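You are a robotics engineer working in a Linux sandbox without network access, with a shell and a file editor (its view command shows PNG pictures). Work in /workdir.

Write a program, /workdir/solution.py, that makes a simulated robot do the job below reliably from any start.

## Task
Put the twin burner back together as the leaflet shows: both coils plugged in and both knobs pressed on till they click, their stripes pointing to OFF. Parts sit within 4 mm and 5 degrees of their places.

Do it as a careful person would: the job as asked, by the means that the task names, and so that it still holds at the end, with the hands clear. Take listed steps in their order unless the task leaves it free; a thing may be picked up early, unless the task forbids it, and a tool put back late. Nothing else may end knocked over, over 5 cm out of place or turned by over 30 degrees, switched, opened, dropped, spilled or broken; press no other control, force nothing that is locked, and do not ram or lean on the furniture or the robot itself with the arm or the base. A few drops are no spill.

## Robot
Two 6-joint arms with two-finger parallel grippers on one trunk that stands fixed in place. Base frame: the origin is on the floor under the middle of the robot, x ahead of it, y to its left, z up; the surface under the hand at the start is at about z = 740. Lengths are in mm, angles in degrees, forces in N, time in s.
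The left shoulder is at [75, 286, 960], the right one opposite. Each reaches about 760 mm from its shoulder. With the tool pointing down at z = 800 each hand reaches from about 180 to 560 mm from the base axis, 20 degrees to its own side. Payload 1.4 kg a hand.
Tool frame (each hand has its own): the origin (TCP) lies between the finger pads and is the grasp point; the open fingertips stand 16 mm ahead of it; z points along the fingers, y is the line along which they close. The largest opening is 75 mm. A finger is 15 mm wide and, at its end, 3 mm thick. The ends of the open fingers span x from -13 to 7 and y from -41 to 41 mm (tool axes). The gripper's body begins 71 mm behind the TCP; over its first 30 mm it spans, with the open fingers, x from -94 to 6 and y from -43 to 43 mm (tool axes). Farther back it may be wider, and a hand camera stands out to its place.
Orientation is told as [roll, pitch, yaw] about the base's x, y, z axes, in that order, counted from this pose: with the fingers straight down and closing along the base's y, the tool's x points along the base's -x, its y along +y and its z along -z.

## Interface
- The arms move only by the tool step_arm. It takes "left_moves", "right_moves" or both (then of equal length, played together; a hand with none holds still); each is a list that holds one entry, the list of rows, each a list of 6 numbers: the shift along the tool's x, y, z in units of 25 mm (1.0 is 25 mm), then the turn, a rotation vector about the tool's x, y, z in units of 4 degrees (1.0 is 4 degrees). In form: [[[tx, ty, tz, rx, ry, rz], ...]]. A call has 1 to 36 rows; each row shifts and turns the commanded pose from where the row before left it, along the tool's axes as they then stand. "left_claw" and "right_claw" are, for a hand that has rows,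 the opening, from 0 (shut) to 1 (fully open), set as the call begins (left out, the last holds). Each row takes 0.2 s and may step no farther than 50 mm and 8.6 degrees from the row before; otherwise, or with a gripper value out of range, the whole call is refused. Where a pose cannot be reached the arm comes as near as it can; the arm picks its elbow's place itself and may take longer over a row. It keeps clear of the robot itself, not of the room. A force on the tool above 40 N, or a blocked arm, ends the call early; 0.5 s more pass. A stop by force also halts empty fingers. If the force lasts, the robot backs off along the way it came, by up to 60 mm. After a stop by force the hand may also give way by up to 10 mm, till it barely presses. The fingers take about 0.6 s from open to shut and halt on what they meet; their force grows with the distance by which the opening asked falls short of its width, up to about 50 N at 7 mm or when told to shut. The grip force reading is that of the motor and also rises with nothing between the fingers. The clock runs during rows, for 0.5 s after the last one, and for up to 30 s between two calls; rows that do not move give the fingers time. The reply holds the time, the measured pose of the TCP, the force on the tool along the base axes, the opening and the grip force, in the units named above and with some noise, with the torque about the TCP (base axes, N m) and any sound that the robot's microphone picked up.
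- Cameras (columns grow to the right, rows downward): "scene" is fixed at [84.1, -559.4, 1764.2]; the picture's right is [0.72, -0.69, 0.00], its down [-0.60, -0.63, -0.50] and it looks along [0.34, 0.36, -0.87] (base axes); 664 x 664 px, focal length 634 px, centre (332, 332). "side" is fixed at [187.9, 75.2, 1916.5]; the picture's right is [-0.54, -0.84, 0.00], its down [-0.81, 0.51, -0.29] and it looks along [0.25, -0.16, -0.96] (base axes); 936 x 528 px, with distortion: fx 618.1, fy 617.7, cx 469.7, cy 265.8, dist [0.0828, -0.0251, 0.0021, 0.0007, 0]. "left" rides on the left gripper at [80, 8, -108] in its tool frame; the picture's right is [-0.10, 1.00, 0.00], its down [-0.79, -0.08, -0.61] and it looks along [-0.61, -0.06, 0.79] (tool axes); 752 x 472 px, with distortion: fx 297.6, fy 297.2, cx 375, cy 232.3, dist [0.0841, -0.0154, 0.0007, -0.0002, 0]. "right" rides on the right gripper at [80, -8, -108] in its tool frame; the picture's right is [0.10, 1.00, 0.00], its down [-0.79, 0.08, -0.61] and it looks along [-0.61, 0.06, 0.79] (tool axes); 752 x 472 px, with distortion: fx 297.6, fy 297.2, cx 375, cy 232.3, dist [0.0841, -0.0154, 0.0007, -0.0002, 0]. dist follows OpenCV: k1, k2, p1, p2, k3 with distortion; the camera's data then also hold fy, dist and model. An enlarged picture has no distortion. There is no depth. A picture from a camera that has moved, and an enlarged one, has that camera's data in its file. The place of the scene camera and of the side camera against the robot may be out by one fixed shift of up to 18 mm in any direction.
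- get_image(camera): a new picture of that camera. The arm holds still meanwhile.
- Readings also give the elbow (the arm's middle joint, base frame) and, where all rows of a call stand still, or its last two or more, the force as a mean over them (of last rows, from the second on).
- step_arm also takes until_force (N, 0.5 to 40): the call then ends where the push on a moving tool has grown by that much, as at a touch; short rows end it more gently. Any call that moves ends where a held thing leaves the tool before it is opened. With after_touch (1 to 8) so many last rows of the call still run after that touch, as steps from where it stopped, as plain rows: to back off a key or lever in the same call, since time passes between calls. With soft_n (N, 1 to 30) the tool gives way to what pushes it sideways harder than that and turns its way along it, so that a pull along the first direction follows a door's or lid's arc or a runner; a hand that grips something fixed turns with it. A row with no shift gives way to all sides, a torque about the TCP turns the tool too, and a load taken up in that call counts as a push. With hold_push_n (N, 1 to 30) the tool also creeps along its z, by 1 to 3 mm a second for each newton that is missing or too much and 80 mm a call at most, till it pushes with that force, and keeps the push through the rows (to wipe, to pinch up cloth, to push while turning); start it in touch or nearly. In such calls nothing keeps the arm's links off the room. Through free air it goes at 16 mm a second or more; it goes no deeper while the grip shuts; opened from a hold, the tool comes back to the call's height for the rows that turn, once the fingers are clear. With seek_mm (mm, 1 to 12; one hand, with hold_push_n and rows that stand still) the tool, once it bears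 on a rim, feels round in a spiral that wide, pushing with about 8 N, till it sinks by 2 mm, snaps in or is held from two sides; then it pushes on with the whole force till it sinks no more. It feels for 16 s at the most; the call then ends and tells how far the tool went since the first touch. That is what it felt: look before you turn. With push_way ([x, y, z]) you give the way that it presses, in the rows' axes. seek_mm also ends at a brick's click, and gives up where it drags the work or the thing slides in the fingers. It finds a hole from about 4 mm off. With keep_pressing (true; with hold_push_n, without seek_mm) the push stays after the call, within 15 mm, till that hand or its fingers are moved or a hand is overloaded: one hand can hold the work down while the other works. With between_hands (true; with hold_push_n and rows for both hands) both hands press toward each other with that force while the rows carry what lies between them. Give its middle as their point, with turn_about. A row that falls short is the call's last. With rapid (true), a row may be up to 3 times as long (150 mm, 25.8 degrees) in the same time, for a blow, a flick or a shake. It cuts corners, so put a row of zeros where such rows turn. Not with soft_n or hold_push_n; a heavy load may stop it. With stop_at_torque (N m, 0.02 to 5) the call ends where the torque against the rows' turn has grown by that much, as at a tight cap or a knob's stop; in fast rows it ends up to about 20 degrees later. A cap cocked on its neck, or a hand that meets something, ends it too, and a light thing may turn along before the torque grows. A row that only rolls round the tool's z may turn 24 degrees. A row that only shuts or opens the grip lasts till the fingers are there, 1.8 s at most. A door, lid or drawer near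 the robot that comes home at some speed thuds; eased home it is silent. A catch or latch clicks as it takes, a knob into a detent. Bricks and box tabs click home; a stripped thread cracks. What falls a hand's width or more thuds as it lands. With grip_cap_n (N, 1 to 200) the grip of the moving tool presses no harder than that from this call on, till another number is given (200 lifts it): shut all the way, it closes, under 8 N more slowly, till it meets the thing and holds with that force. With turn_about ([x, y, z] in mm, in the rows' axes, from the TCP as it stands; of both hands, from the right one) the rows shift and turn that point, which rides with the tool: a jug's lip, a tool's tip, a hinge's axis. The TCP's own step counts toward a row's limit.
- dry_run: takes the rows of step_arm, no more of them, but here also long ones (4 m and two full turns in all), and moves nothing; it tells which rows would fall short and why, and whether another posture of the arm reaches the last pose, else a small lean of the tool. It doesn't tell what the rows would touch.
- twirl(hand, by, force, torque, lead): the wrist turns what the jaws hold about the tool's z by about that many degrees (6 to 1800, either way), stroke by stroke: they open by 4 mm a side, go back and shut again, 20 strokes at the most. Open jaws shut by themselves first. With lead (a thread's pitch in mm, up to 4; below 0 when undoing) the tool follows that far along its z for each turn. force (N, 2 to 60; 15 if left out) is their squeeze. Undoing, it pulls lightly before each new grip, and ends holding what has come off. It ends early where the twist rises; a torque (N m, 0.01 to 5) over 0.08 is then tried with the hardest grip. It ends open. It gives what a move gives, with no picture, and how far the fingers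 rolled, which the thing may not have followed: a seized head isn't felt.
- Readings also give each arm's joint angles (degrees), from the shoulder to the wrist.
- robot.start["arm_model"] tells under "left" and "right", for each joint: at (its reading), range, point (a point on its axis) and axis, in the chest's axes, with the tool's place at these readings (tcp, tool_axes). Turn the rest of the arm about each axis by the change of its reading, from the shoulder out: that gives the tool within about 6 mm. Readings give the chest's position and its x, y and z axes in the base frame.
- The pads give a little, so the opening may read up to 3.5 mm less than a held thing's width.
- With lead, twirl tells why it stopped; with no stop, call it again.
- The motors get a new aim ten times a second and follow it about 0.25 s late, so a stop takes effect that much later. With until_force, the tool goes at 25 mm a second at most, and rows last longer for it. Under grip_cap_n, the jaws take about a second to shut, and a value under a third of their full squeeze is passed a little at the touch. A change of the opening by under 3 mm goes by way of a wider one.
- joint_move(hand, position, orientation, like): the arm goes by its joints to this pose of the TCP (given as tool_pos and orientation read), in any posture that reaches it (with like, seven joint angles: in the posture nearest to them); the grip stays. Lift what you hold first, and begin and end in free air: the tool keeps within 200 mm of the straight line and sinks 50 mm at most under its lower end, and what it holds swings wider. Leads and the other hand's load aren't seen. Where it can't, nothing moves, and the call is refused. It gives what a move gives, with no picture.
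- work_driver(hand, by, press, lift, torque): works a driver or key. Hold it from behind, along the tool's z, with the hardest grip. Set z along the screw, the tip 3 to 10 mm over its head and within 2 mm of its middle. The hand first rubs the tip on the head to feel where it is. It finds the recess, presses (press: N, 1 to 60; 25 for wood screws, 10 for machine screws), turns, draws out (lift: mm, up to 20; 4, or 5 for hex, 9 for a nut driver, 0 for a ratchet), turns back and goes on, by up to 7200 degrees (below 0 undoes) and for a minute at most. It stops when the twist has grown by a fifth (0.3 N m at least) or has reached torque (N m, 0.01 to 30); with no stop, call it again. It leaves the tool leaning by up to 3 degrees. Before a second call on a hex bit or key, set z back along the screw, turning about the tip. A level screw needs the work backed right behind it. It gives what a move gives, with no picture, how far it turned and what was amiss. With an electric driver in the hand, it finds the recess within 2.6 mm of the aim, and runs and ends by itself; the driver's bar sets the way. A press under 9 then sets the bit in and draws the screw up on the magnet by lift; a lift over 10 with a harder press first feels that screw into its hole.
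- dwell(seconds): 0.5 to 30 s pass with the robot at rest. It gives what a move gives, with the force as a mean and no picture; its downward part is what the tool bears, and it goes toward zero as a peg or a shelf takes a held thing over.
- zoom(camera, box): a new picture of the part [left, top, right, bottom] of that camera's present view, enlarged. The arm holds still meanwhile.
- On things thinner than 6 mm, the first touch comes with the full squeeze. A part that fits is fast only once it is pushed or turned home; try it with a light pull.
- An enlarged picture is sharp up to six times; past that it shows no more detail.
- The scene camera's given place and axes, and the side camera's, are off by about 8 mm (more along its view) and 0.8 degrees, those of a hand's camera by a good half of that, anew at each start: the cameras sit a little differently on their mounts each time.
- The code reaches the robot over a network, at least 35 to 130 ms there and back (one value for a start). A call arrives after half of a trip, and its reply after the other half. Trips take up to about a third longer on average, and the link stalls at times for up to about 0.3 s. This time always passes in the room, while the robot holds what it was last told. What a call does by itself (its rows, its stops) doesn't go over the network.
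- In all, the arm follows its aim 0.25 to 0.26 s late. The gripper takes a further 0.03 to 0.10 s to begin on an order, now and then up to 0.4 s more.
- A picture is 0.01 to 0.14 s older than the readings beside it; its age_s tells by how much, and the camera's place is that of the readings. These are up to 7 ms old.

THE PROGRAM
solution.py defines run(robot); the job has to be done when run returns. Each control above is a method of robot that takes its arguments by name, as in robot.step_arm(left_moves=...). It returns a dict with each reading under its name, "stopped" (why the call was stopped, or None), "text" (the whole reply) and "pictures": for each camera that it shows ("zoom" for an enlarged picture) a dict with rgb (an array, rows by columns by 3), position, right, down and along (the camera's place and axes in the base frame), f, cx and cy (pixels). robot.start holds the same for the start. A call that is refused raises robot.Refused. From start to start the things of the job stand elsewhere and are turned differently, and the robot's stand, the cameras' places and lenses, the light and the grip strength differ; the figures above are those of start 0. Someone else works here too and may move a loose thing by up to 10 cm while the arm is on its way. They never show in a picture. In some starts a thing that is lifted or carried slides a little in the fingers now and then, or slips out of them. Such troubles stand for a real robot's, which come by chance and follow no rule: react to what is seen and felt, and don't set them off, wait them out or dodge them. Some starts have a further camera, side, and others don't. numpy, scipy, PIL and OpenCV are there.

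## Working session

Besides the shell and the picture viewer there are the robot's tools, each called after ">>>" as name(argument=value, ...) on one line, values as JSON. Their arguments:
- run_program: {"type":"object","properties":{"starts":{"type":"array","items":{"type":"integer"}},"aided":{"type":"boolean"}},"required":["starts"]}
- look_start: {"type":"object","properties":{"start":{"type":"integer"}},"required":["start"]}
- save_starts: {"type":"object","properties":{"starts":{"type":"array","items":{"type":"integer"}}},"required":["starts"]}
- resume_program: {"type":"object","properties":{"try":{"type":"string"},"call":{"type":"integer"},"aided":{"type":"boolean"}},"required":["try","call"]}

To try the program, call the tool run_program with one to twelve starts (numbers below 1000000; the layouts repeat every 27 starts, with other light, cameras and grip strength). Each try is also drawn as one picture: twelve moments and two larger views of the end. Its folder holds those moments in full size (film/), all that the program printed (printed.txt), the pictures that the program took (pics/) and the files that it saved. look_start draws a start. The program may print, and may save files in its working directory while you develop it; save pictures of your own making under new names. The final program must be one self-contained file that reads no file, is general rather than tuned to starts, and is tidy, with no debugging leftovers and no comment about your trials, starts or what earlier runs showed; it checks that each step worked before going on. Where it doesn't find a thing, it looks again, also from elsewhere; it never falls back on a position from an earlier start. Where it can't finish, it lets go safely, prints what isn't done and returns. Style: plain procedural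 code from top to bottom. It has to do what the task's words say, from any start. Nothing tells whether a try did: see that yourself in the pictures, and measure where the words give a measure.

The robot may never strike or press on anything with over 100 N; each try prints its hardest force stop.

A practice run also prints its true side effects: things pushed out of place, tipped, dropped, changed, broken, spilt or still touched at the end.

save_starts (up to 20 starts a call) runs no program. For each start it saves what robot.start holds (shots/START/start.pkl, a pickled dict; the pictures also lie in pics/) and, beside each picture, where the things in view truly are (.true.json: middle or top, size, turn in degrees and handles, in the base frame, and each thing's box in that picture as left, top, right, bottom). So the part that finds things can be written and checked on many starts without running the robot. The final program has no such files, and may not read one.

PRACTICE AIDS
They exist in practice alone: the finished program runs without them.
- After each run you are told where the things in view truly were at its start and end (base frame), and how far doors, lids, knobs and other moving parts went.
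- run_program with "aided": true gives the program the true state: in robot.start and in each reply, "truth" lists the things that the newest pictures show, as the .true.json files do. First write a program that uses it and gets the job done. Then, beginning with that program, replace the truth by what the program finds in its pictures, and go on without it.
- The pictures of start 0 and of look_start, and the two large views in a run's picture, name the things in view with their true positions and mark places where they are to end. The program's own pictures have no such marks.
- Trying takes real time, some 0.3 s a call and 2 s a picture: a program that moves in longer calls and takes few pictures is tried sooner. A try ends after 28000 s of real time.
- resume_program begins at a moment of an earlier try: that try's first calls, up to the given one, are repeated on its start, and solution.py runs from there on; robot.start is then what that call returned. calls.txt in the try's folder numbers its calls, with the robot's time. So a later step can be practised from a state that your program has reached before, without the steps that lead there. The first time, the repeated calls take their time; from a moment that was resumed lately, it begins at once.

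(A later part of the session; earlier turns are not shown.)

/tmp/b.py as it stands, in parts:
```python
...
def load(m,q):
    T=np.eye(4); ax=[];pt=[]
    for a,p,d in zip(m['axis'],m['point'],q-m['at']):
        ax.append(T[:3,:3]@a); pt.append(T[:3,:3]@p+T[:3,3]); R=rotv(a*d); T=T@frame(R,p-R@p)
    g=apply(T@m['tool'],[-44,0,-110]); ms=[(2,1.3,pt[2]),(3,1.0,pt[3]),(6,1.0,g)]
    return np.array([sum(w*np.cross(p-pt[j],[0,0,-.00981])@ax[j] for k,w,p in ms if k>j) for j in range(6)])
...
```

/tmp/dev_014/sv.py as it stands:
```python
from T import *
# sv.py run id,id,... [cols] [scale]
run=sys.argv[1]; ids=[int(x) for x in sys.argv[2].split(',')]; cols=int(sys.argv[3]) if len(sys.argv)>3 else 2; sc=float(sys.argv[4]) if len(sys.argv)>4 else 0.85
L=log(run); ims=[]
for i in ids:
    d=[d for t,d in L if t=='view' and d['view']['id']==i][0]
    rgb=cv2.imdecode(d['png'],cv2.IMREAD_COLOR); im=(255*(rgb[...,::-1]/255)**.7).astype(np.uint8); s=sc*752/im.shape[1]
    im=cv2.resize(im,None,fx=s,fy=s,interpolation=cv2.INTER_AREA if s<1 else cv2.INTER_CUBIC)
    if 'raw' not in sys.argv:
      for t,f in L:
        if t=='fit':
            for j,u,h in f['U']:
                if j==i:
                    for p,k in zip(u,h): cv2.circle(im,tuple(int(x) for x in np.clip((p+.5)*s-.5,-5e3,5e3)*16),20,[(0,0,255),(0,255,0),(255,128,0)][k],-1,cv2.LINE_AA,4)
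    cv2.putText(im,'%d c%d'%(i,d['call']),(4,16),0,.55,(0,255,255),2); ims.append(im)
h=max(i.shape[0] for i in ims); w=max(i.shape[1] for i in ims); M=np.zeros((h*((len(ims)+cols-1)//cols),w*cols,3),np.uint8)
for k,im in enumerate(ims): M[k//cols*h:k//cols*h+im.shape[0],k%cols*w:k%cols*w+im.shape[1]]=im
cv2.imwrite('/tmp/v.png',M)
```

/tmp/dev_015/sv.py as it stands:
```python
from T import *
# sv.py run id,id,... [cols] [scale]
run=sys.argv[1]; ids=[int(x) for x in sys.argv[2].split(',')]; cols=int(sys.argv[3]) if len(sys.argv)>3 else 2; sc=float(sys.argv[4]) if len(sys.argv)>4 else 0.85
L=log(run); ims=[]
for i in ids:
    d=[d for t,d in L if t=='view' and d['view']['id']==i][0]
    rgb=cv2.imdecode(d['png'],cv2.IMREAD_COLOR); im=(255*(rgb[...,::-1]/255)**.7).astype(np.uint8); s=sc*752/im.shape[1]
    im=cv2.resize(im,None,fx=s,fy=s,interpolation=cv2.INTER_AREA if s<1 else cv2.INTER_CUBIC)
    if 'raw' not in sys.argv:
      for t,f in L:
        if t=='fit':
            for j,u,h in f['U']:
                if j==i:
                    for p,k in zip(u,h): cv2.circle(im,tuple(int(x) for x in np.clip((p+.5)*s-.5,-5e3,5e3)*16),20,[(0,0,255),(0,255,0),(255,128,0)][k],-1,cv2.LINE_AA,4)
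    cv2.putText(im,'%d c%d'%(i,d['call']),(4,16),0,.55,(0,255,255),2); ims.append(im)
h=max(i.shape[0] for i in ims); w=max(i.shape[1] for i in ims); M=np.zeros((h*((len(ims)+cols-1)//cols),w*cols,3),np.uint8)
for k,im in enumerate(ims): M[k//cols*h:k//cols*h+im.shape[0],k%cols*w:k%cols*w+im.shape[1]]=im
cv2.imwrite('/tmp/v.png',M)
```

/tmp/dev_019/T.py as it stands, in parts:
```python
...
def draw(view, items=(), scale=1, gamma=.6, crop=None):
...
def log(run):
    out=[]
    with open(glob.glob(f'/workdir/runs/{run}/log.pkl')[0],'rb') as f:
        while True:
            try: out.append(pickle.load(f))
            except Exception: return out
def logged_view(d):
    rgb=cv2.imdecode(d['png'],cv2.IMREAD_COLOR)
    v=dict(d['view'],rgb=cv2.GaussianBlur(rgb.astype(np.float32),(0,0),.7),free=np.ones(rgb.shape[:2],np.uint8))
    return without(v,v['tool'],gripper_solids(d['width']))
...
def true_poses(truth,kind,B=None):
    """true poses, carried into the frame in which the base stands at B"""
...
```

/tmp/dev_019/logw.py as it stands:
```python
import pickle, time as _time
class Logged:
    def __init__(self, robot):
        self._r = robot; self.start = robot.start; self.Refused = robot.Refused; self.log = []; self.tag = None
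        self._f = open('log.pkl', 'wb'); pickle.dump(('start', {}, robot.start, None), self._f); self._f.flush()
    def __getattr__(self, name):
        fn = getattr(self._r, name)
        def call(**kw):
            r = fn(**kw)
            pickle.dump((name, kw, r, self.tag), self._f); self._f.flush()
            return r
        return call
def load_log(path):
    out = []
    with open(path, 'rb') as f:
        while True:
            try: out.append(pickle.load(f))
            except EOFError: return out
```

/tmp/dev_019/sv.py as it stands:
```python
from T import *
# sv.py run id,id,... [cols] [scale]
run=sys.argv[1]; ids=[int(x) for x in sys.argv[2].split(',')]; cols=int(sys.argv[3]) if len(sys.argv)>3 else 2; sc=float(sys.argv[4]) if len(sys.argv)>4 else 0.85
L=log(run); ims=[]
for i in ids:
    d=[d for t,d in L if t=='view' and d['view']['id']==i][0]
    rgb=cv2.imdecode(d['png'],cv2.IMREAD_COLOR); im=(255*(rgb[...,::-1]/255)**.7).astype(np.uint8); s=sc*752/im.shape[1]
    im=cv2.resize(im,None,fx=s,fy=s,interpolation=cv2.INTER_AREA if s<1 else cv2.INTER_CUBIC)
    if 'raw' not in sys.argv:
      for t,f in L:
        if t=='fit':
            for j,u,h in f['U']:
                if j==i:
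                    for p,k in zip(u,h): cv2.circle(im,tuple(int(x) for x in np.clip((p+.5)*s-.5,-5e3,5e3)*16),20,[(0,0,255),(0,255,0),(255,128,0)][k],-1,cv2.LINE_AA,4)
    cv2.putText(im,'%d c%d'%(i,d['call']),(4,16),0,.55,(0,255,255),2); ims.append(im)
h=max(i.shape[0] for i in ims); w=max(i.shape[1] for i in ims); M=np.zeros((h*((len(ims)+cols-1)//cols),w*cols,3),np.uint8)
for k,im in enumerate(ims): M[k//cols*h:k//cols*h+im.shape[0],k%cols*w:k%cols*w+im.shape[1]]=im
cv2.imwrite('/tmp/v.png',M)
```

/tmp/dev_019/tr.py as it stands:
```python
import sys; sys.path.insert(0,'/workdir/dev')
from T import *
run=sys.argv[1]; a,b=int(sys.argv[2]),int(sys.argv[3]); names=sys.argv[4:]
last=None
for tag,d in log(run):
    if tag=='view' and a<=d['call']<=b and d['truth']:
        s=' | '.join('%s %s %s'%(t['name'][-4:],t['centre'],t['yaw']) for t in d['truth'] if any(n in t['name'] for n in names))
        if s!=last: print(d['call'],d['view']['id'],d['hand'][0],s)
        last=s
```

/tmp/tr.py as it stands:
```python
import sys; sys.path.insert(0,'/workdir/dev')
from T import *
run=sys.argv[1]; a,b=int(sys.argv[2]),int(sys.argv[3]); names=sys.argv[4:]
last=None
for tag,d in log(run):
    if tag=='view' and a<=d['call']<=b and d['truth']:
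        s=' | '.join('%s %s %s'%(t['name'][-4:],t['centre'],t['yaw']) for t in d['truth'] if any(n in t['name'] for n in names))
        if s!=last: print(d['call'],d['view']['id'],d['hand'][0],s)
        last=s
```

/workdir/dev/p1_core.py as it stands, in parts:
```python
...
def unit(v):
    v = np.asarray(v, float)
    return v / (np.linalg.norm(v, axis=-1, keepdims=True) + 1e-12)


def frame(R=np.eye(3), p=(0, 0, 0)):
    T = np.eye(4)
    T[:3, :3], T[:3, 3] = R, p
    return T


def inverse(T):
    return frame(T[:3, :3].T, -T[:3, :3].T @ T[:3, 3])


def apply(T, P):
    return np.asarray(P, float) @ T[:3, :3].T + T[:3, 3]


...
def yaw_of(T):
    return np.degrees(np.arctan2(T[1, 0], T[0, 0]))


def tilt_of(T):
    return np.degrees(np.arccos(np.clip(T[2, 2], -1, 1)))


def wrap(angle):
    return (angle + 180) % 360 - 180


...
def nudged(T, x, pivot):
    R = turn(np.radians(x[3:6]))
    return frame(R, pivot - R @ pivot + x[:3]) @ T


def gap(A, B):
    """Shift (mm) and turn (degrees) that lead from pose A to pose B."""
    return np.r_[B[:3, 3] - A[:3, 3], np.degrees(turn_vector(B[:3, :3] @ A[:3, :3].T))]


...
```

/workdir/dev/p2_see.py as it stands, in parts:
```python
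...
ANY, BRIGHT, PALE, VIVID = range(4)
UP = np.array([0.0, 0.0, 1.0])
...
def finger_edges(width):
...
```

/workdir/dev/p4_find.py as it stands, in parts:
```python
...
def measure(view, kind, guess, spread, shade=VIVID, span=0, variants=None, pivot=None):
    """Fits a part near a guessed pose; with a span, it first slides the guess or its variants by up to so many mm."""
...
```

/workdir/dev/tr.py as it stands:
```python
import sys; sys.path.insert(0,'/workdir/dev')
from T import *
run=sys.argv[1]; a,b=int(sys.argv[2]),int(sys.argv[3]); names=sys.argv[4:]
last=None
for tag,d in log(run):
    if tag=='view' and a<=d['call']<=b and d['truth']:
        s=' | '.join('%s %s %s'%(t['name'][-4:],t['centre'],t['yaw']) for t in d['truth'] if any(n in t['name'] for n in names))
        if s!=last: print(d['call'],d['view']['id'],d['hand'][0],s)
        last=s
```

View /tmp/v.png

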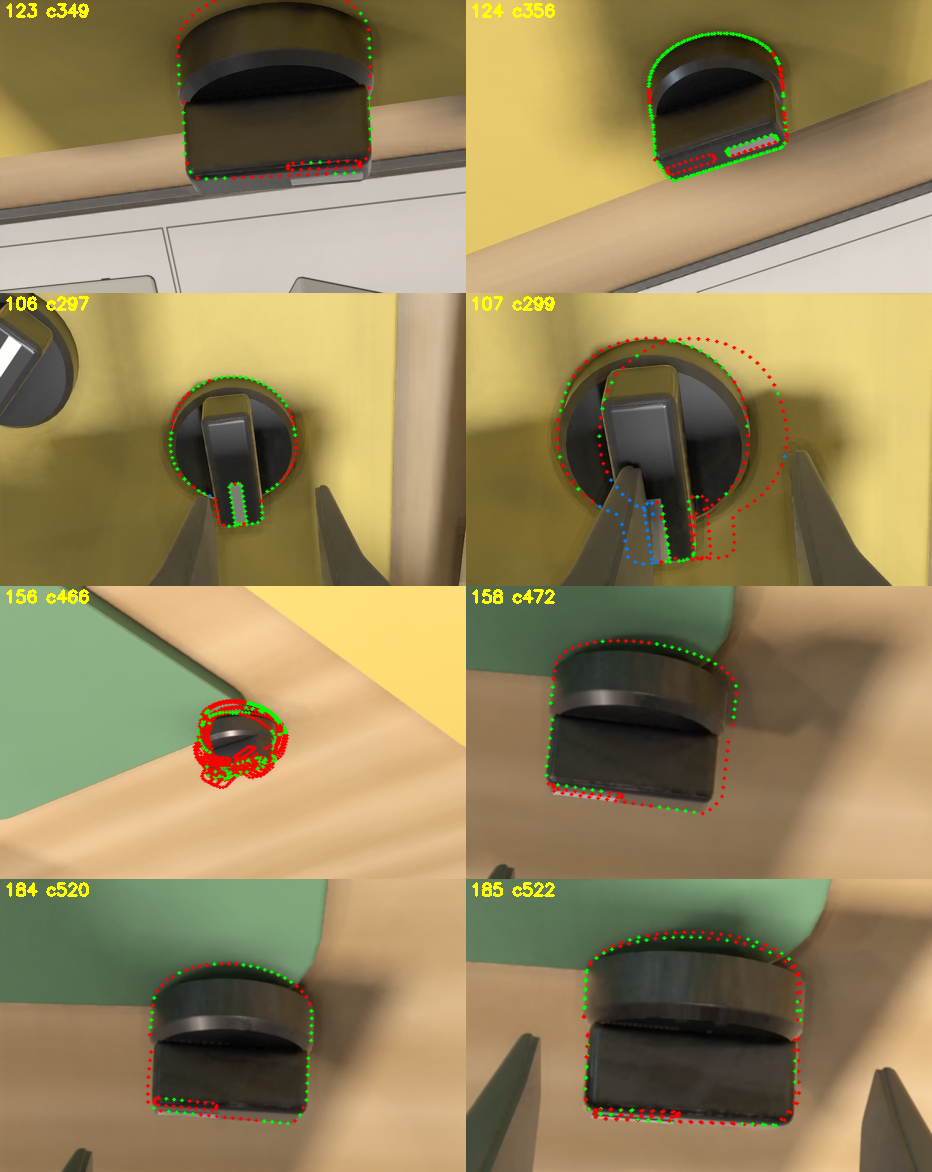

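```bash
cd /workdir/dev; ./py tl.py 019_start10 462 690 | grep -v "fit measure 0.[0-4]\|claw\|swing\|f298" | grep -v "view" | cut -c1-150 | awk '{k=$1; if ($2=="fit") {n[k]++; if (n[k]>2) next}; print}' | head -90;  ./py tr.py 019_start10 460 690 knob | cut -c1-120
```

```text
466     fit measure 0.62 60 [ 623.3 -210.6  755.1] yaw -95.8 tilt 16.9 d [-6.7  0.8  1.7 -2.6 16.7 -6.3]
469 MSG spot skirt 0 [ 437.1 -339.   748. ] [ 437.1 -339.   748. ]
471 682 play glide r [ 618.3 -210.   811.4] err [-0.5 -0.9 -6.  -0.2  0.3 -0.3]
472 MSG FAIL knob the knob is not where it was seen
476 688 play glide r [ 617.8 -209.7  843.1] err [-0.8 -0.  -2.4 -0.1  0.7 -0.1]
477 689 play glide r [ 619.1 -209.5  857.2] err [ 1.3  0.2  3.7  0.1 -0.3  0. ]
485     fit measure 0.56 37 [ 632.8 -225.7  746.3] yaw -96.1 tilt 16.1 d [-4.5 -0.2  0.  -3.5 15.7 -6.7]
489     fit measure 0.60 58 [ 622.8 -210.6  754.9] yaw -96.0 tilt 16.7 d [-6.7  0.4  1.8 -2.7 16.5 -6.5]
497     fit measure 0.58 53 [ 628.5 -223.9  744.9] yaw -106.2 tilt 8.1 d [ 2.1  1.1 -4.9  1.6  7.9 -1.3]
497     fit measure 0.52 47 [ 627.2 -224.3  746.4] yaw -79.5 tilt 8.6 d [ 0.5  0.7 -3.8  1.7  8.4 -4.3]
503     fit measure 0.52 15 [459.4 260.3 756.9] yaw 82.8 tilt 0.9 d [ 0.5 -0.   0.2  0.1  0.9  7.8]
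515     fit measure 0.52 48 [ 628.3 -221.7  746.9] yaw -77.6 tilt 7.8 d [ 2.  -1.1 -4.1  1.2  7.7 -2.4]
515     fit measure 0.65 60 [ 630.6 -222.1  744.2] yaw -102.8 tilt 9.8 d [ 5.2 -1.6 -6.3  1.   9.8  2.1]
517 MSG spot skirt 0 [ 437.1 -339.   748. ] [ 437.1 -339.   748. ]
519 755 play glide r [ 625.6 -221.3  801.7] err [ 0.3  0.  -5.  -0.   0.2 -0. ]
520     fit measure 0.51 47 [ 631.1 -223.5  744.3] yaw -98.4 tilt 10.0 d [ 0.9 -0.6  0.7  0.6  0.1  4.5]
521 758 play glide r [ 627.5 -222.5  775.8] err [ 1.7  0.8  0.1  0.1 -0.2  0.1]
522     fit measure 0.50 47 [ 633.2 -226.1  742.9] yaw -93.2 tilt 14.7 d [ 2.5 -0.5 -0.6 -1.8  4.6  5. ]
522 MSG FAIL knob the knob is not where it was seen
526 764 play glide r [ 625.  -223.7  804.4] err [-2.8 -0.7 -5.3 -0.2  1.2  0. ]
527 765 play glide r [ 622.5 -224.2  854.5] err [ 2.   0.1  1.   0.2 -0.6  0.1]
529     fit measure 0.51 45 [ 633.  -221.4  745.6] yaw -103.1 tilt 5.6 d [-0.   0.3 -2.1  1.4  5.5  1.9]
529     fit measure 0.52 46 [ 632.  -221.5  747.1] yaw 94.2 tilt 5.8 d [-1.4  0.4 -1.   2.2  5.4  4.3]
539     fit measure 0.66 63 [ 622.5 -209.5  755.9] yaw -95.6 tilt 16.6 d [-7.4  1.6  2.8 -2.5 16.4 -6. ]
542 MSG spot skirt 0 [ 295.7 -319.   748. ] [ 295.7 -319.   748. ]
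544 799 play glide r [ 617.  -210.5  811.4] err [-1.2 -0.  -7.  -0.   0.4 -0. ]
545     fit measure 0.57 54 [ 628.8 -221.4  746. ] yaw -95.8 tilt 14.8 d [ 6.2  0.1 -5.2  1.  -1.7 -0.1]
546 802 play glide r [ 625.9 -221.7  777.4] err [ 1.8  1.   0.1  0.  -0.1  0.1]
547     fit measure 0.65 62 [ 630.  -224.6  745. ] yaw -94.1 tilt 20.0 d [ 0.6  0.9 -0.3  1.8  5.2  1.5]
548 803 play settle r [ 621.9 -227.5  766.6] err [-4.1 -1.2 -4.5 -0.4  1.  -0.2]
549 805 play settle r [ 625.1 -227.1  771.7] err [-0.8 -0.8  0.7 -0.1  0.3 -0. ]
550 806 play glide r [ 627.5 -224.6  761.5] err [ 0.6  1.9  1.3  0.1 -0.2  0.1]
551     fit measure 0.58 56 [ 633.4 -223.9  745.3] yaw -97.5 tilt 20.4 d [ 2.6  1.1 -0.8 -1.5  0.4 -3.5]
551 MSG pick off skirt [-2.8  0.6 -1.6  1.6 -0.7  3.6] q [ 5.  73.7 38.9 47.9 84.  -2.1]
553 812 play glide r [ 621.2 -225.9  775.4] err [-1.2 -0.2 -3.9 -0.1  0.5  0. ]
554     fit measure 0.71 46 [ 626.9 -223.3  759.4] yaw -97.8 tilt 23.9 d [ 0.2  1.6  0.3 -0.4  2.7 -0.6]
554     fit measure 0.71 45 [ 624.9 -222.4  760.1] yaw -95.3 tilt 26.3 d [-0.8  2.   1.2  2.4 -2.7  1. ]
554 MSG hold knob 0.8 3.8 [ 0.4  0.9 -1.2  1.1  3.2  0.7] w 33.4
554 MSG FAIL knob a pose is out of reach
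557 819 play glide r [ 606.4 -227.8  853.9] err [ 1.3  0.5 -1.8  0.1  0.   0. ]
559 822 play glide r [ 627.4 -226.5  802.5] err [-0.4 -0.9 -2.6 -0.3  0.2 -0. ]
560 824 play glide r [ 627.4 -225.7  770.3] err [-0.3 -0.1  0.2  0.2 -0.2 -0.2]
561 825 play settle r [ 626.5 -226.   765.4] err [-0.4 -0.3 -1.8  0.  -0.  -0. ]
562 826 play glide r [ 625.5 -227.2  760.7] err [-2.3 -1.6  0.1 -0.2  0.4 -0.1]
564 830 play glide r [ 621.7 -227.9  790.6] err [-3.9 -1.9 -6.1 -0.5  0.9 -0.2]
565 831 play glide r [ 618.5 -228.4  853.8] err [ 1.2  0.1  0.3  0.1 -0.6  0.1]
567     fit measure 0.51 46 [ 633.6 -222.5  746.9] yaw 93.7 tilt 7.9 d [-1.6  0.4 -1.2  2.1  7.6  3.9]
567     fit measure 0.50 45 [ 633.6 -222.5  747.1] yaw -106.7 tilt 7.5 d [-1.   0.1 -0.2  2.6  7.1 13.3]
576     fit measure 0.67 64 [ 622.8 -208.7  755.6] yaw -94.4 tilt 16.5 d [-7.1  1.9  2.7 -1.4 16.4 -4.7]
579 MSG spot skirt 0 [ 295.7 -319.   748. ] [ 295.7 -319.   748. ]
581 865 play glide r [ 618.2 -209.8  811.9] err [-0.4  0.1 -6.2 -0.2  0.3  0.1]
582     fit measure 0.53 50 [ 623.6 -220.9  749.5] yaw -91.9 tilt 25.0 d [ 0.4  0.7 -1.3  3.2  8.5  2.5]
583 867 play glide r [ 616.8 -223.6  791.4] err [ 7.6  1.4 10.1  0.2 -1.9  0. ]
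584     fit measure 0.61 59 [ 627.5 -224.2  749.5] yaw -92.8 tilt 25.3 d [ 1.6  0.6 -1.4 -1.   0.3 -1. ]
585 869 play settle r [ 608.5 -229.2  774.8] err [-1.7 -1.  -1.9 -0.3  0.6  0. ]
586 871 play glide r [ 609.  -228.5  770.1] err [-1.2 -0.2  5.3 -0.   0.3 -0.1]
587 872 play glide r [ 609.2 -228.5  770. ] err [-1.  -0.2  6.7  0.1  0.3 -0.2]
588     fit measure 0.51 49 [ 627.6 -224.7  748.3] yaw -91.6 tilt 24.7 d [ 0.5  0.1 -0.3 -1.4 -0.6  1.2]
588 MSG pick off skirt [-16.8  -2.2   3.8   1.4   0.9  -1.4] q [ 4.4 75.8 31.8 58.7 82.9 -2.2]
589 MSG FAIL knob the fingers missed the knob
593 883 play glide r [ 600.8 -227.1  802.7] err [ 0.3  0.4 -0.6 -0.1 -0.2 -0. ]
594 885 play glide r [ 591.9 -228.   860. ] err [ 4.   0.9  6.5  0.1 -1.2  0. ]
598     fit measure 0.65 60 [ 640.5 -224.1  744.9] yaw -89.5 tilt 15.4 d [ 2.2 -0.  -7.6  0.2 15.4  0.5]
598     fit measure 0.68 63 [ 640.5 -224.1  744.9] yaw -89.3 tilt 15.4 d [  2.9   0.   -6.8  -1.7  15.3 -14.2]
600 MSG spot skirt 0 [ 295.7 -319.   748. ] [ 295.7 -319.   748. ]
602 899 play glide r [ 635.2 -224.9  803.2] err [ 0.  -2.  -3.6 -0.2  0.3 -0.2]
603     fit measure 0.57 54 [ 640.2 -224.7  743.3] yaw -85.2 tilt 10.3 d [ 0.5  0.3  0.2  0.5 -5.1  4.1]
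604 901 play glide r [ 633.1 -225.7  769.5] err [-0.3 -1.6 -4.3 -0.3  0.4  0. ]
605     fit measure 0.77 75 [ 641.4 -226.4  744.7] yaw -88.7 tilt 13.0 d [ 1.2 -1.8  1.3 -0.9  2.8 -3.5]
606 902 play settle r [ 633.4 -226.6  771.3] err [-1.5 -0.9  1.3 -0.2  0.3 -0.2]
607 904 play glide r [ 634.3 -226.   760. ] err [-1.1 -0.9  1.1  0.   0.3  0. ]
608     fit measure 0.72 70 [ 641.1 -224.   743.5] yaw -89.8 tilt 13.7 d [-0.3  2.4 -1.2 -0.5  0.7 -1.1]
608 MSG pick off skirt [-1.1 -3.5 -0.3  0.5 -0.4  1.1] q [ 8.1 64.2 61.3 26.  99.6 12.3]
610 908 play glide r [ 633.2 -226.8  776.6] err [-1.2 -0.6 -1.5 -0.1  0.3  0. ]
611     fit measure 0.78 51 [ 639.6 -227.1  760.2] yaw -90.0 tilt 16.7 d [-0.2 -2.6  0.4 -0.3  2.7 -0.1]
611 MSG hold knob 0.8 3.8 [-0.2 -2.6 -0.2  0.5  2.7 -0.3] w 32.6
611 MSG FAIL knob a pose is out of reach
614 912 play glide r [ 637.  -225.6  856.7] err [ 3.4  0.7  2.2  0.1 -0.9 -0. ]
616 914 play glide r [ 634.7 -224.5  803. ] err [ 1.  -1.  -1.3  0.1 -0.6 -0.1]
617 916 play glide r [ 638.3 -223.7  773.4] err [ 4.6 -0.2  4.1  0.2 -1.3 -0.1]
618 918 play settle r [ 633.  -223.6  765.7] err [ 0.5  0.2 -0.9 -0.  -0.4 -0.1]
619 919 play glide r [ 632.5 -224.6  760.6] err [-1.2 -1.1  0.8 -0.2 -0.1  0.1]
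621 922 play glide r [ 632.  -224.3  797.5] err [-0.8 -0.1  2.  -0.   0.   0. ]
622 924 play glide r [ 635.  -223.7  858.8] err [ 3.   0.6  5.3  0.2 -1.3  0. ]
626     fit measure 0.57 51 [ 641.3 -226.8  749.6] yaw -88.9 tilt 9.1 d [ 3.5  0.4 -7.8  1.3  9.   1.2]
626     fit measure 0.50 45 [ 641.3 -227.2  749.8] yaw -90.1 tilt 8.6 d [ 2.6  0.5 -8.5  1.3  8.6 14.8]
630     fit measure 0.53 42 [ 634.8 -222.9  748.7] yaw -90.6 tilt 13.6 d [-2.5 -1.  -1.5  1.  13.5 -0.5]
634     fit measure 0.73 70 [ 634.3 -218.7  749.3] yaw -93.8 tilt 13.9 d [-1.4 -5.3 -2.9 -0.5 13.9 -3.9]
637 MSG spot skirt 0 [ 437.1 -339.   748. ] [ 437.1 -339.   748. ]
639 958 play glide r [ 628.3 -220.7  802.4] err [-1.  -0.8 -9.2 -0.2  0.4 -0.2]
462 154 r knob [268.0, 91.0, 810.0] -91.0 | knob [620.0, -233.0, 757.0] 170.0
554 198 r knob [268.0, 91.0, 810.0] -91.0 | knob [615.0, -233.0, 770.0] 170.0
567 199 r knob [268.0, 91.0, 810.0] -91.0 | knob [620.0, -233.0, 756.0] 171.0
596 210 r knob [268.0, 91.0, 810.0] -91.0 | knob [628.0, -234.0, 755.0] 179.0
611 217 r knob [268.0, 91.0, 810.0] -91.0 | knob [626.0, -238.0, 771.0] 174.0
624 218 r knob [268.0, 91.0, 810.0] -91.0 | knob [627.0, -236.0, 755.0] 175.0
671 239 r knob [268.0, 91.0, 810.0] -91.0 | knob [625.0, -237.0, 769.0] 174.0
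681 240 r knob [268.0, 91.0, 810.0] -91.0 | knob [418.0, -349.0, 759.0] -142.0
```

```bash
cd /workdir/dev; ./py tl.py 019_start13 334 348 | grep -v "fit measure 0.[0-4]\|claw\|f298" | cut -c1-150; ./py tl.py 019_start28 262 290 | grep -v "fit measure 0.[0-4]\|f298" | cut -c1-150; ./py tr.py 019_start28 250 320 knob | cut -c1-120
```

```text
334 497 play glide r [589.9 -56.3 804.4] err [-1.6 -0.  -5.9 -0.5  0.5 -0.1]
335   view 116 r f1158
335     fit measure 0.68 63 [601.6 -64.1 748.6] yaw 94.2 tilt 1.4 d [ 2.3 -0.1 -1.9 -0.9  1.1 -0.2]
336 499 play glide r [599.6 -60.9 788.7] err [ 4.8  2.3  9.1  0.9 -1.6  0. ]
337   view 117 r f1490
337     fit measure 0.72 66 [601.2 -63.7 748.1] yaw 94.2 tilt 1.5 d [-0.4  0.4 -0.5 -0.  -0.  -0. ]
338 501 play settle r [594.9 -63.  772.9] err [ 0.4 -0.  -1.4 -0.1 -0.   0.1]
339 502 play glide r [592. -62. 767.] err [-2.3  0.8  4.4 -0.3  0.3  0.4]
340 504 play glide r [593.3 -64.7 766.8] err [-1.1 -1.9  5.7 -0.2  0.3 -0. ]
341   view 118 r f1496
341     fit measure 0.69 65 [601.1 -64.5 748. ] yaw 93.5 tilt 1.6 d [-0.  -0.8 -0.1 -0.3  0.1 -0.7]
341 MSG pick off skirt [-1.1 -1.3  1.8  0.1  0.2  0.6] q [ 25.2  72.   41.9  43.5 104.2  28.8]
343 510 play glide r [592.2 -64.9 774.5] err [-4.1 -2.3 -9.9 -0.6  1.4 -0.1]
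344   view 119 r f1496
344     fit measure 0.54 38 [601.4 -66.4 750.4] yaw 94.9 tilt 1.1 d [ 1.8 -0.4 -1.5  1.2  7.1  1.5]
344     fit measure 0.56 40 [602.7 -65.9 749.9] yaw 98.5 tilt 1.6 d [ 1.7  0.6 -2.8 -0.9 14.1  2.9]
344     fit measure 0.54 37 [605.2 -65.9 749.3] yaw 92.0 tilt 3.9 d [ 4.1  0.4 -3.7  1.8 10.1 -1.4]
344     fit measure 0.54 37 [600.4 -66.5 750.7] yaw 90.7 tilt 3.9 d [ 2.2 -0.2 -0.8  2.7  0.6 -0.3]
344     fit measure 0.60 42 [601.4 -66.  750.4] yaw 99.2 tilt 2.1 d [ 1.9  0.2 -1.5 -1.5  7.8  3.6]
344     fit measure 0.57 39 [601.2 -67.  750.5] yaw 89.7 tilt 3.1 d [ 1.5 -0.7 -1.4  3.5  6.9 -1.4]
344     fit measure 0.54 38 [599.9 -66.5 750.9] yaw 94.7 tilt 2.9 d [ 1.8 -0.4 -0.5  0.1  0.9  1.4]
344     fit measure 0.57 38 [605.2 -66.  749.1] yaw 88.9 tilt 4.2 d [ 4.   0.2 -3.9  4.3 10.4 -2.2]
344     fit measure 0.65 44 [596.5 -66.3 752. ] yaw 91.1 tilt 11.8 d [-0.5  0.5  0.5  1.8  1.2 -0.1]
344     fit measure 0.58 39 [600.2 -66.4 750.5] yaw 87.3 tilt 9.1 d [ 1.8  0.4 -1.4  5.8  5.  -1.9]
344 MSG hold knob 0.6 11.2 [ 4.4 -1.9  1.4  3.5  9.4  0.7] w 32.9
344 MSG FAIL knob a pose is out of reach
347 516 play glide r [580.7 -72.  858.5] err [ 2.3 -0.8 -0.5  0.1 -0.2 -0. ]
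348 520 play swing r [ 326.3 -437.7  859.2] err [ 0.2  0.7  0.2 -0.1  0.2  0.1]
262     {'left_claw': 0.0} w 0.0 F [-11.21, 8.17, -3.13]  []
262 408 play swing l [487.9  10.9 930.8] err [-0.9 -2.6 -1.  -0.4 -0.  -0. ]
264   view 94 l f1355
265   view 95 l f1499
265     fit measure 0.99 93 [723.1 -72.8 743. ] yaw -159.2 tilt 1.3 d [ 8.9 -4.1 -6.9  1.1  0.7  5.8]
265     fit measure 0.99 93 [723.3 -72.9 742.9] yaw -159.1 tilt 1.2 d [ 9.1 -4.5 -6.5  1.   0.7 -9.1]
265     fit measure 0.74 70 [723.4 -73.  742.7] yaw 20.8 tilt 1.3 d [ 9.1 -4.4 -7.1  1.1  0.7  5.8]
266 416 play swing l [289.5 399.  957.4] err [-0.5 -1.  -2.6 -0.   0.3 -0.3]
267     {'right_claw': 0.0} w 0.0 F [-8.45, 5.65, -2.49]  []
267 418 play swing r [ 329.7 -484.   924.2] err [-0.6  1.2 -1.6  0.2  0.2 -0. ]
268 MSG spot pinch 0 [ 313.9 -485.8  748. ] [ 313.9 -485.8  748. ]
269     {'right_claw': 0.6666666666666666} w 50.3 F [-17.4, -5.7, 1.9]  []
269 423 play swing r [700.  -76.9 851. ] err [-0.2  4.4 -2.5  0.1 -0.   0.5]
270     {'right_claw': 0.6666666666666666} w 50.3 F [-1.36, -0.01, 2.96]  []
270 425 play glide r [702.2 -81.8 801.6] err [ -2.2  -1.9 -10.4  -0.4   0.7  -0. ]
271   view 97 r f1494
271     fit measure 0.82 85 [728.  -83.4 744.1] yaw -160.5 tilt 0.7 d [ 0.5  0.1 -0.2 -1.6 -0.3 -1.3]
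272 427 play glide r [712.2 -88.6 778. ] err [-2.5 -1.2 -4.2 -0.3  0.8 -0. ]
273   view 98 r f1490
273     fit measure 0.74 80 [728.  -83.3 744.7] yaw -160.4 tilt 0.9 d [-0.   0.1  0.6  0.   0.3  0.2]
274 429 play settle r [714.9 -88.  777.2] err [ 0.3 -0.5 -0.9 -0.1  0.1 -0.1]
275 430 play glide r [718.2 -86.6 770.4] err [ 3.4  0.8  1.5  0.2 -0.9 -0.1]
276 432 play settle r [714.5 -87.6 767.9] err [-1.6 -0.6 -0.6 -0.2  0.6  0.2]
277   view 99 r f1491
277     fit measure 0.71 79 [728.8 -81.6 744.2] yaw -160.5 tilt 0.7 d [ 0.9  1.7 -0.5  0.2 -0.1 -0.1]
277 MSG pick off pinch [-1.2 -1.9 -0.5 -0.2  0.5  0.1] q [18.8 82.1 31.2 14.  90.8  1.1]
278     {'grip_cap_n': 7, 'right_claw': 0.0} w 0.4 F [-7.49, -2.22, 2.48]  []
278 MSG FAIL knob the fingers missed the knob
281     {'right_claw': 0.192} w 13.8 F [-0.45, 0.05, 0.2]  []
282 444 play glide r [706.4 -90.5 798.2] err [ 2.2 -0.8 -4.1  0.2 -0.3 -0.1]
283 445 play glide r [704.  -91.2 854.6] err [ 3.4  1.1  1.1  0.2 -0.4  0.1]
284 450 play swing r [ 291.9 -401.6  961.5] err [ 1.9 -1.6  1.5 -0.9 -0.9 -0.1]
285     {'left_claw': 0.0} w 0.0 F [-11.92, 9.08, -3.43]  []
285 454 play swing l [488.9  11.3 930.6] err [ 0.1 -2.3 -1.2 -0.3 -0.1 -0.1]
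287   view 101 l f1363
288   view 102 l f1498
289   view 103 l f1534
289     fit measure 0.70 57 [ 482.4 -421.2  745.3] yaw 36.1 tilt 4.6 d [ 1.7 -7.5 -4.1  4.5  0.6  6.2]
289     fit measure 0.75 64 [ 483.  -425.1  743.6] yaw 37.5 tilt 4.3 d [  2.2 -10.9  -6.5   4.3   0.3  -7.4]
289     fit measure 0.68 54 [ 480.7 -417.4  747.3] yaw 30.9 tilt 2.0 d [ 0.7 -3.6 -1.2  1.8  0.8 15.9]
290 462 play swing l [289.2 398.6 958. ] err [-0.8 -1.4 -2.   0.1  0.2 -0.4]
259 91 r knob [490.0, -431.0, 759.0] -58.0 | knob [728.0, -72.0, 759.0] 110.0
286 100 l knob [490.0, -431.0, 759.0] -58.0 | knob [754.0, -70.0, 757.0] 77.0
303 107 r knob [492.0, -431.0, 774.0] -58.0 | knob [754.0, -70.0, 757.0] 77.0
306 108 r knob [272.0, -127.0, 867.0] -92.0 | knob [754.0, -70.0, 757.0] 77.0
310 109 r knob [274.0, -124.0, 856.0] -94.0 | knob [754.0, -70.0, 757.0] 77.0
317 111 r knob [275.0, -124.0, 823.0] -94.0 | knob [754.0, -70.0, 757.0] 77.0
```

```bash
cd /workdir/dev; ./py sv.py 019_start28 98,99 2 0.8; cp /tmp/v.png /tmp/a.png; ./py sv.py 017_start1 141,142,111,105 2 0.8; ./py -c "
import cv2,numpy as np
cv2.imwrite('/tmp/v.png',np.vstack([cv2.imread(f) for f in ('/tmp/a.png','/tmp/v.png')]))"; ./py tl.py 019_start28 274 282 F | cut -c1-150
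```

```text
274     {} w 50.3 F [-5.33, -1.77, 3.2]  []
274 429 play settle r [714.9 -88.  777.2] err [ 0.3 -0.5 -0.9 -0.1  0.1 -0.1]
275     {} w 50.3 F [-12.61, -3.54, 3.54]  []
275 430 play glide r [718.2 -86.6 770.4] err [ 3.4  0.8  1.5  0.2 -0.9 -0.1]
276     {} w 50.3 F [-16.66, -5.13, 3.23]  []
276 432 play settle r [714.5 -87.6 767.9] err [-1.6 -0.6 -0.6 -0.2  0.6  0.2]
277   view 99 r f1491
277     fit measure 0.71 79 [728.8 -81.6 744.2] yaw -160.5 tilt 0.7 d [ 0.9  1.7 -0.5  0.2 -0.1 -0.1]
277 MSG pick off pinch [-1.2 -1.9 -0.5 -0.2  0.5  0.1] q [18.8 82.1 31.2 14.  90.8  1.1]
278     {'grip_cap_n': 7, 'right_claw': 0.0} w 0.4 F [-7.49, -2.22, 2.48]  []
278 MSG FAIL knob the fingers missed the knob
279     {} w 0.0 F [4.4, 1.06, 0.57]  []
280     {} w 0.4 F [-3.64, -0.74, 2.26]  []
281     {'right_claw': 0.192} w 13.8 F [-0.45, 0.05, 0.2]  []
282     {} w 13.8 F [18.5, 7.1, -3.0]  []
282 444 play glide r [706.4 -90.5 798.2] err [ 2.2 -0.8 -4.1  0.2 -0.3 -0.1]
```

View /tmp/v.png

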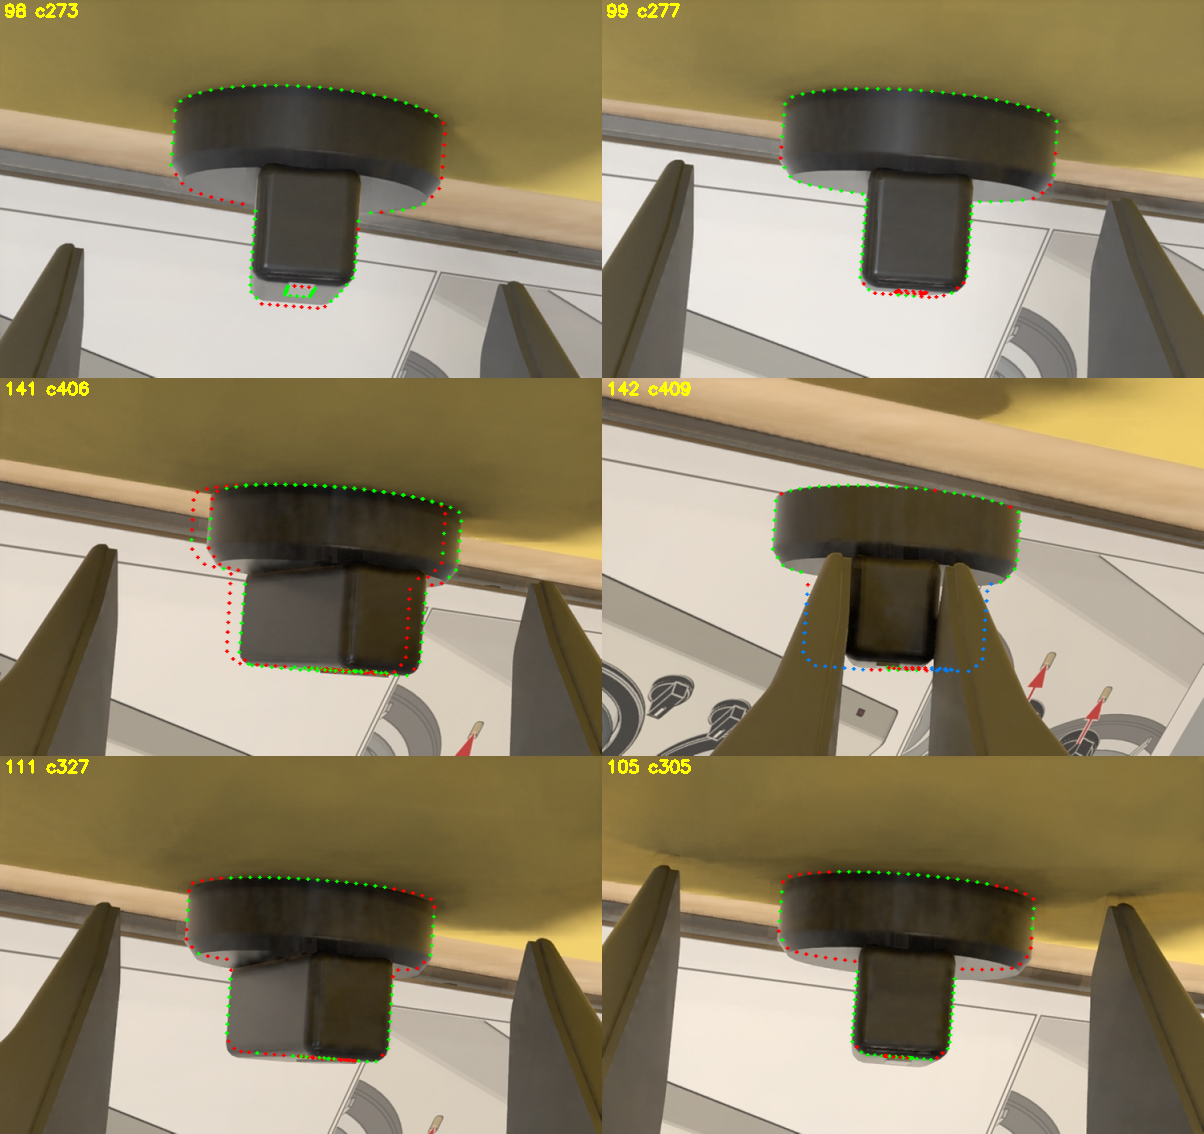

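```bash
cd /workdir/dev; ./py - <<'E'
from T import *
ims=[]
for run,i in (('019_start28',99),('017_start1',141),('017_start1',111),('017_start1',105)):
    L=log(run); d=[d for t,d in L if t=='view' and d['view']['id']==i][0]; v=logged_view(d); v['free'][:]=1
    fits=[f['result'] for t,f in L if t=='fit' and f['U'] and f['U'][0][0]==i]; K=max(fits,key=lambda r:r['share'])['pose']
    w=d['width']; tips=np.array([[x,s*w/2,16] for s in (1,-1) for x in (4,-9)])
    print(run,i,'tips in knob frame',apply(inverse(K)@v['tool'],tips).round(1).tolist(),'cam',apply(inverse(K),v['pose'][:3,3]))
    ims.append(draw(v,[(lambda e:finger_edges(w),v['tool'])],0.8,gamma=.7))
cv2.imwrite('/tmp/v.png',np.vstack([np.hstack(ims[:2]),np.hstack(ims[2:])]))
E
```

```text
019_start28 99 tips in knob frame [[4.7, -24.2, 10.3], [-3.4, -23.9, 20.5], [6.3, 26.1, 10.4], [-1.8, 26.3, 20.6]] cam [148.52   6.67  25.15]
017_start1 141 tips in knob frame [[28.2, -13.0, 10.9], [21.3, -16.5, 21.3], [5.8, 31.8, 11.0], [-1.1, 28.3, 21.4]] cam [141.98  82.54  25.28]
017_start1 111 tips in knob frame [[30.0, -17.4, 7.2], [22.7, -20.0, 17.6], [12.0, 29.2, 6.5], [4.7, 26.5, 16.9]] cam [152.34  66.92  20.69]
017_start1 105 tips in knob frame [[16.7, -25.1, 2.8], [8.6, -24.9, 12.9], [17.9, 27.3, 2.7], [9.8, 27.5, 12.9]] cam [161.4    7.23  21.57]
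```

View /tmp/v.png

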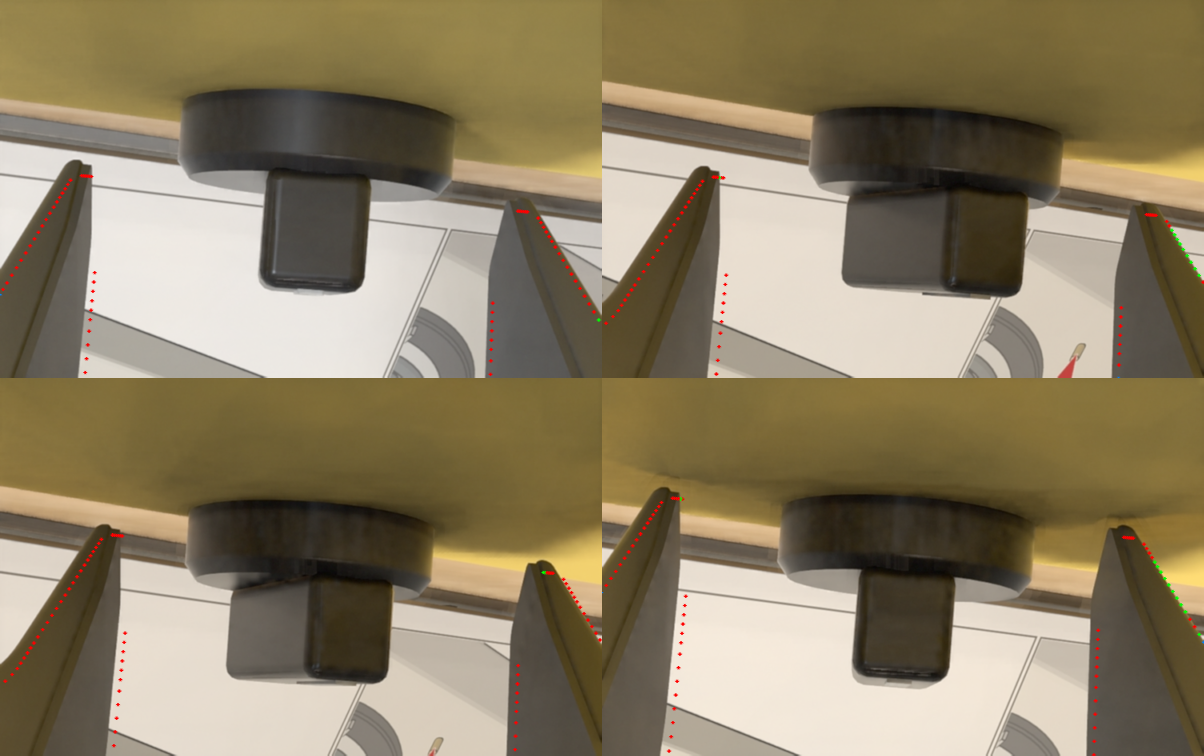

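```bash
cd /workdir/dev; cat > /tmp/knobdata.py <<'E'
import sys; sys.path.insert(0,'/workdir/dev')
from T import *
D=[]
for run in sorted(glob.glob('/workdir/runs/01[79]_*')):
    run=run.split('/')[-1]; L=log(run); V={d['view']['id']:d for t,d in L if t=='view'}; best={}
    for t,d in L:
        if t=='fit' and d['by']=='measure' and d['U'] and d['spread'][5]>1 and 60<len(d['U'][0][1])<160 and d['result']['pose'][2,3]<757 and d['spread'][3]/d['spread'][0]<1.25:
            i=d['U'][0][0]
            if d['result']['share']>best.get(i,(0.,))[0]: best[i]=(d['result']['share'],d['result'],d['spread'])
    for i,(s,r,sp) in best.items():
        T=r['pose']; tr=V[i]['truth']; Ps=true_poses(tr,'knob')
        P=min(Ps,key=lambda P:np.linalg.norm(P[:3,3]-T[:3,3])) if Ps else frame()
        D.append(dict(run=run,id=i,d={k:V[i][k] for k in ('view','png','width')},r=r,spread=sp,true=P,real=np.linalg.norm(P[:3,3]-T[:3,3])<32))
pickle.dump(D,open('/tmp/knobdata.pkl','wb')); print(len(D))
print('real',np.histogram([d['r']['share'] for d in D if d['real']],np.arange(0,1.01,.1))[0]); print('false',np.histogram([d['r']['share'] for d in D if not d['real']],np.arange(0,1.01,.1))[0])
E
./py /tmp/knobdata.py; cat > /tmp/shake.py <<'E'
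import sys; sys.path.insert(0,'/workdir/dev')
from T import *
D=pickle.load(open('/tmp/knobdata.pkl','rb'))
def shake(view,found,spread):
    for depth,a,b in 2*[(8,0,0),(-8,0,0),(0,12,0),(0,-12,0),(0,0,12),(0,0,-12)]:
        if 0.35<found['share']<0.72:
            middle=apply(found['pose'],11*UP)
            other=measure(view,'knob',nudged(found['pose'],np.r_[depth*unit(middle-view['pose'][:3,3]),a,b,0],middle),spread,VIVID,4)
            found=other if other['share']>found['share']+0.03 else found
    return found
t0=time.time()
for d in D:
    r=d['r']
    if 0.35<r['share']<0.72:
        v=logged_view(d['d']); f=shake(v,r,d['spread'])
        if f is not r or (d['real'] and r['share']<0.62): print(d['run'][1:].replace('_start',':'),d['id'],'R' if d['real'] else '-','sp%.0f'%d['spread'][0],'%.2f>%.2f'%(r['share'],f['share']),'tilt %.0f>%.0f'%(tilt_of(r['pose']),tilt_of(f['pose'])),'yaw %.0f>%.0f'%(wrap(yaw_of(r['pose'])-yaw_of(d['true'])),wrap(yaw_of(f['pose'])-yaw_of(d['true']))),gap(r['pose'],f['pose'])[:3].round(0))
print(time.time()-t0)
E
./py /tmp/shake.py | awk '$3=="R" || NF==1 || substr($5,6,4)>0.52' | head -90
```

```text
452
real [  1   0   0   5  21  38  37 104  74  58]
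false [10 12 19 32 38  1  0  0  1  1]
Still running in the background as job /tmp/bash_jobs.1000/9ec764646811 (pid 7082).
```

```bash
cat /tmp/bash_jobs.1000/9ec764646811/stdout | tail -30; cat /tmp/bash_jobs.1000/9ec764646811/rc; cd /workdir/dev; wc -l p*.py d0_log.py
```

```text
452
real [  1   0   0   5  21  38  37 104  74  58]
false [10 12 19 32 38  1  0  0  1  1]
  372 p1_core.py
  420 p2_see.py
  109 p3_cal.py
  134 p4_find.py
  250 p5_hand.py
  356 p6_job.py
    5 pl.py
   54 d0_log.py
 1700 totalcat: /tmp/bash_jobs.1000/9ec764646811/rc: No such file or directory
```

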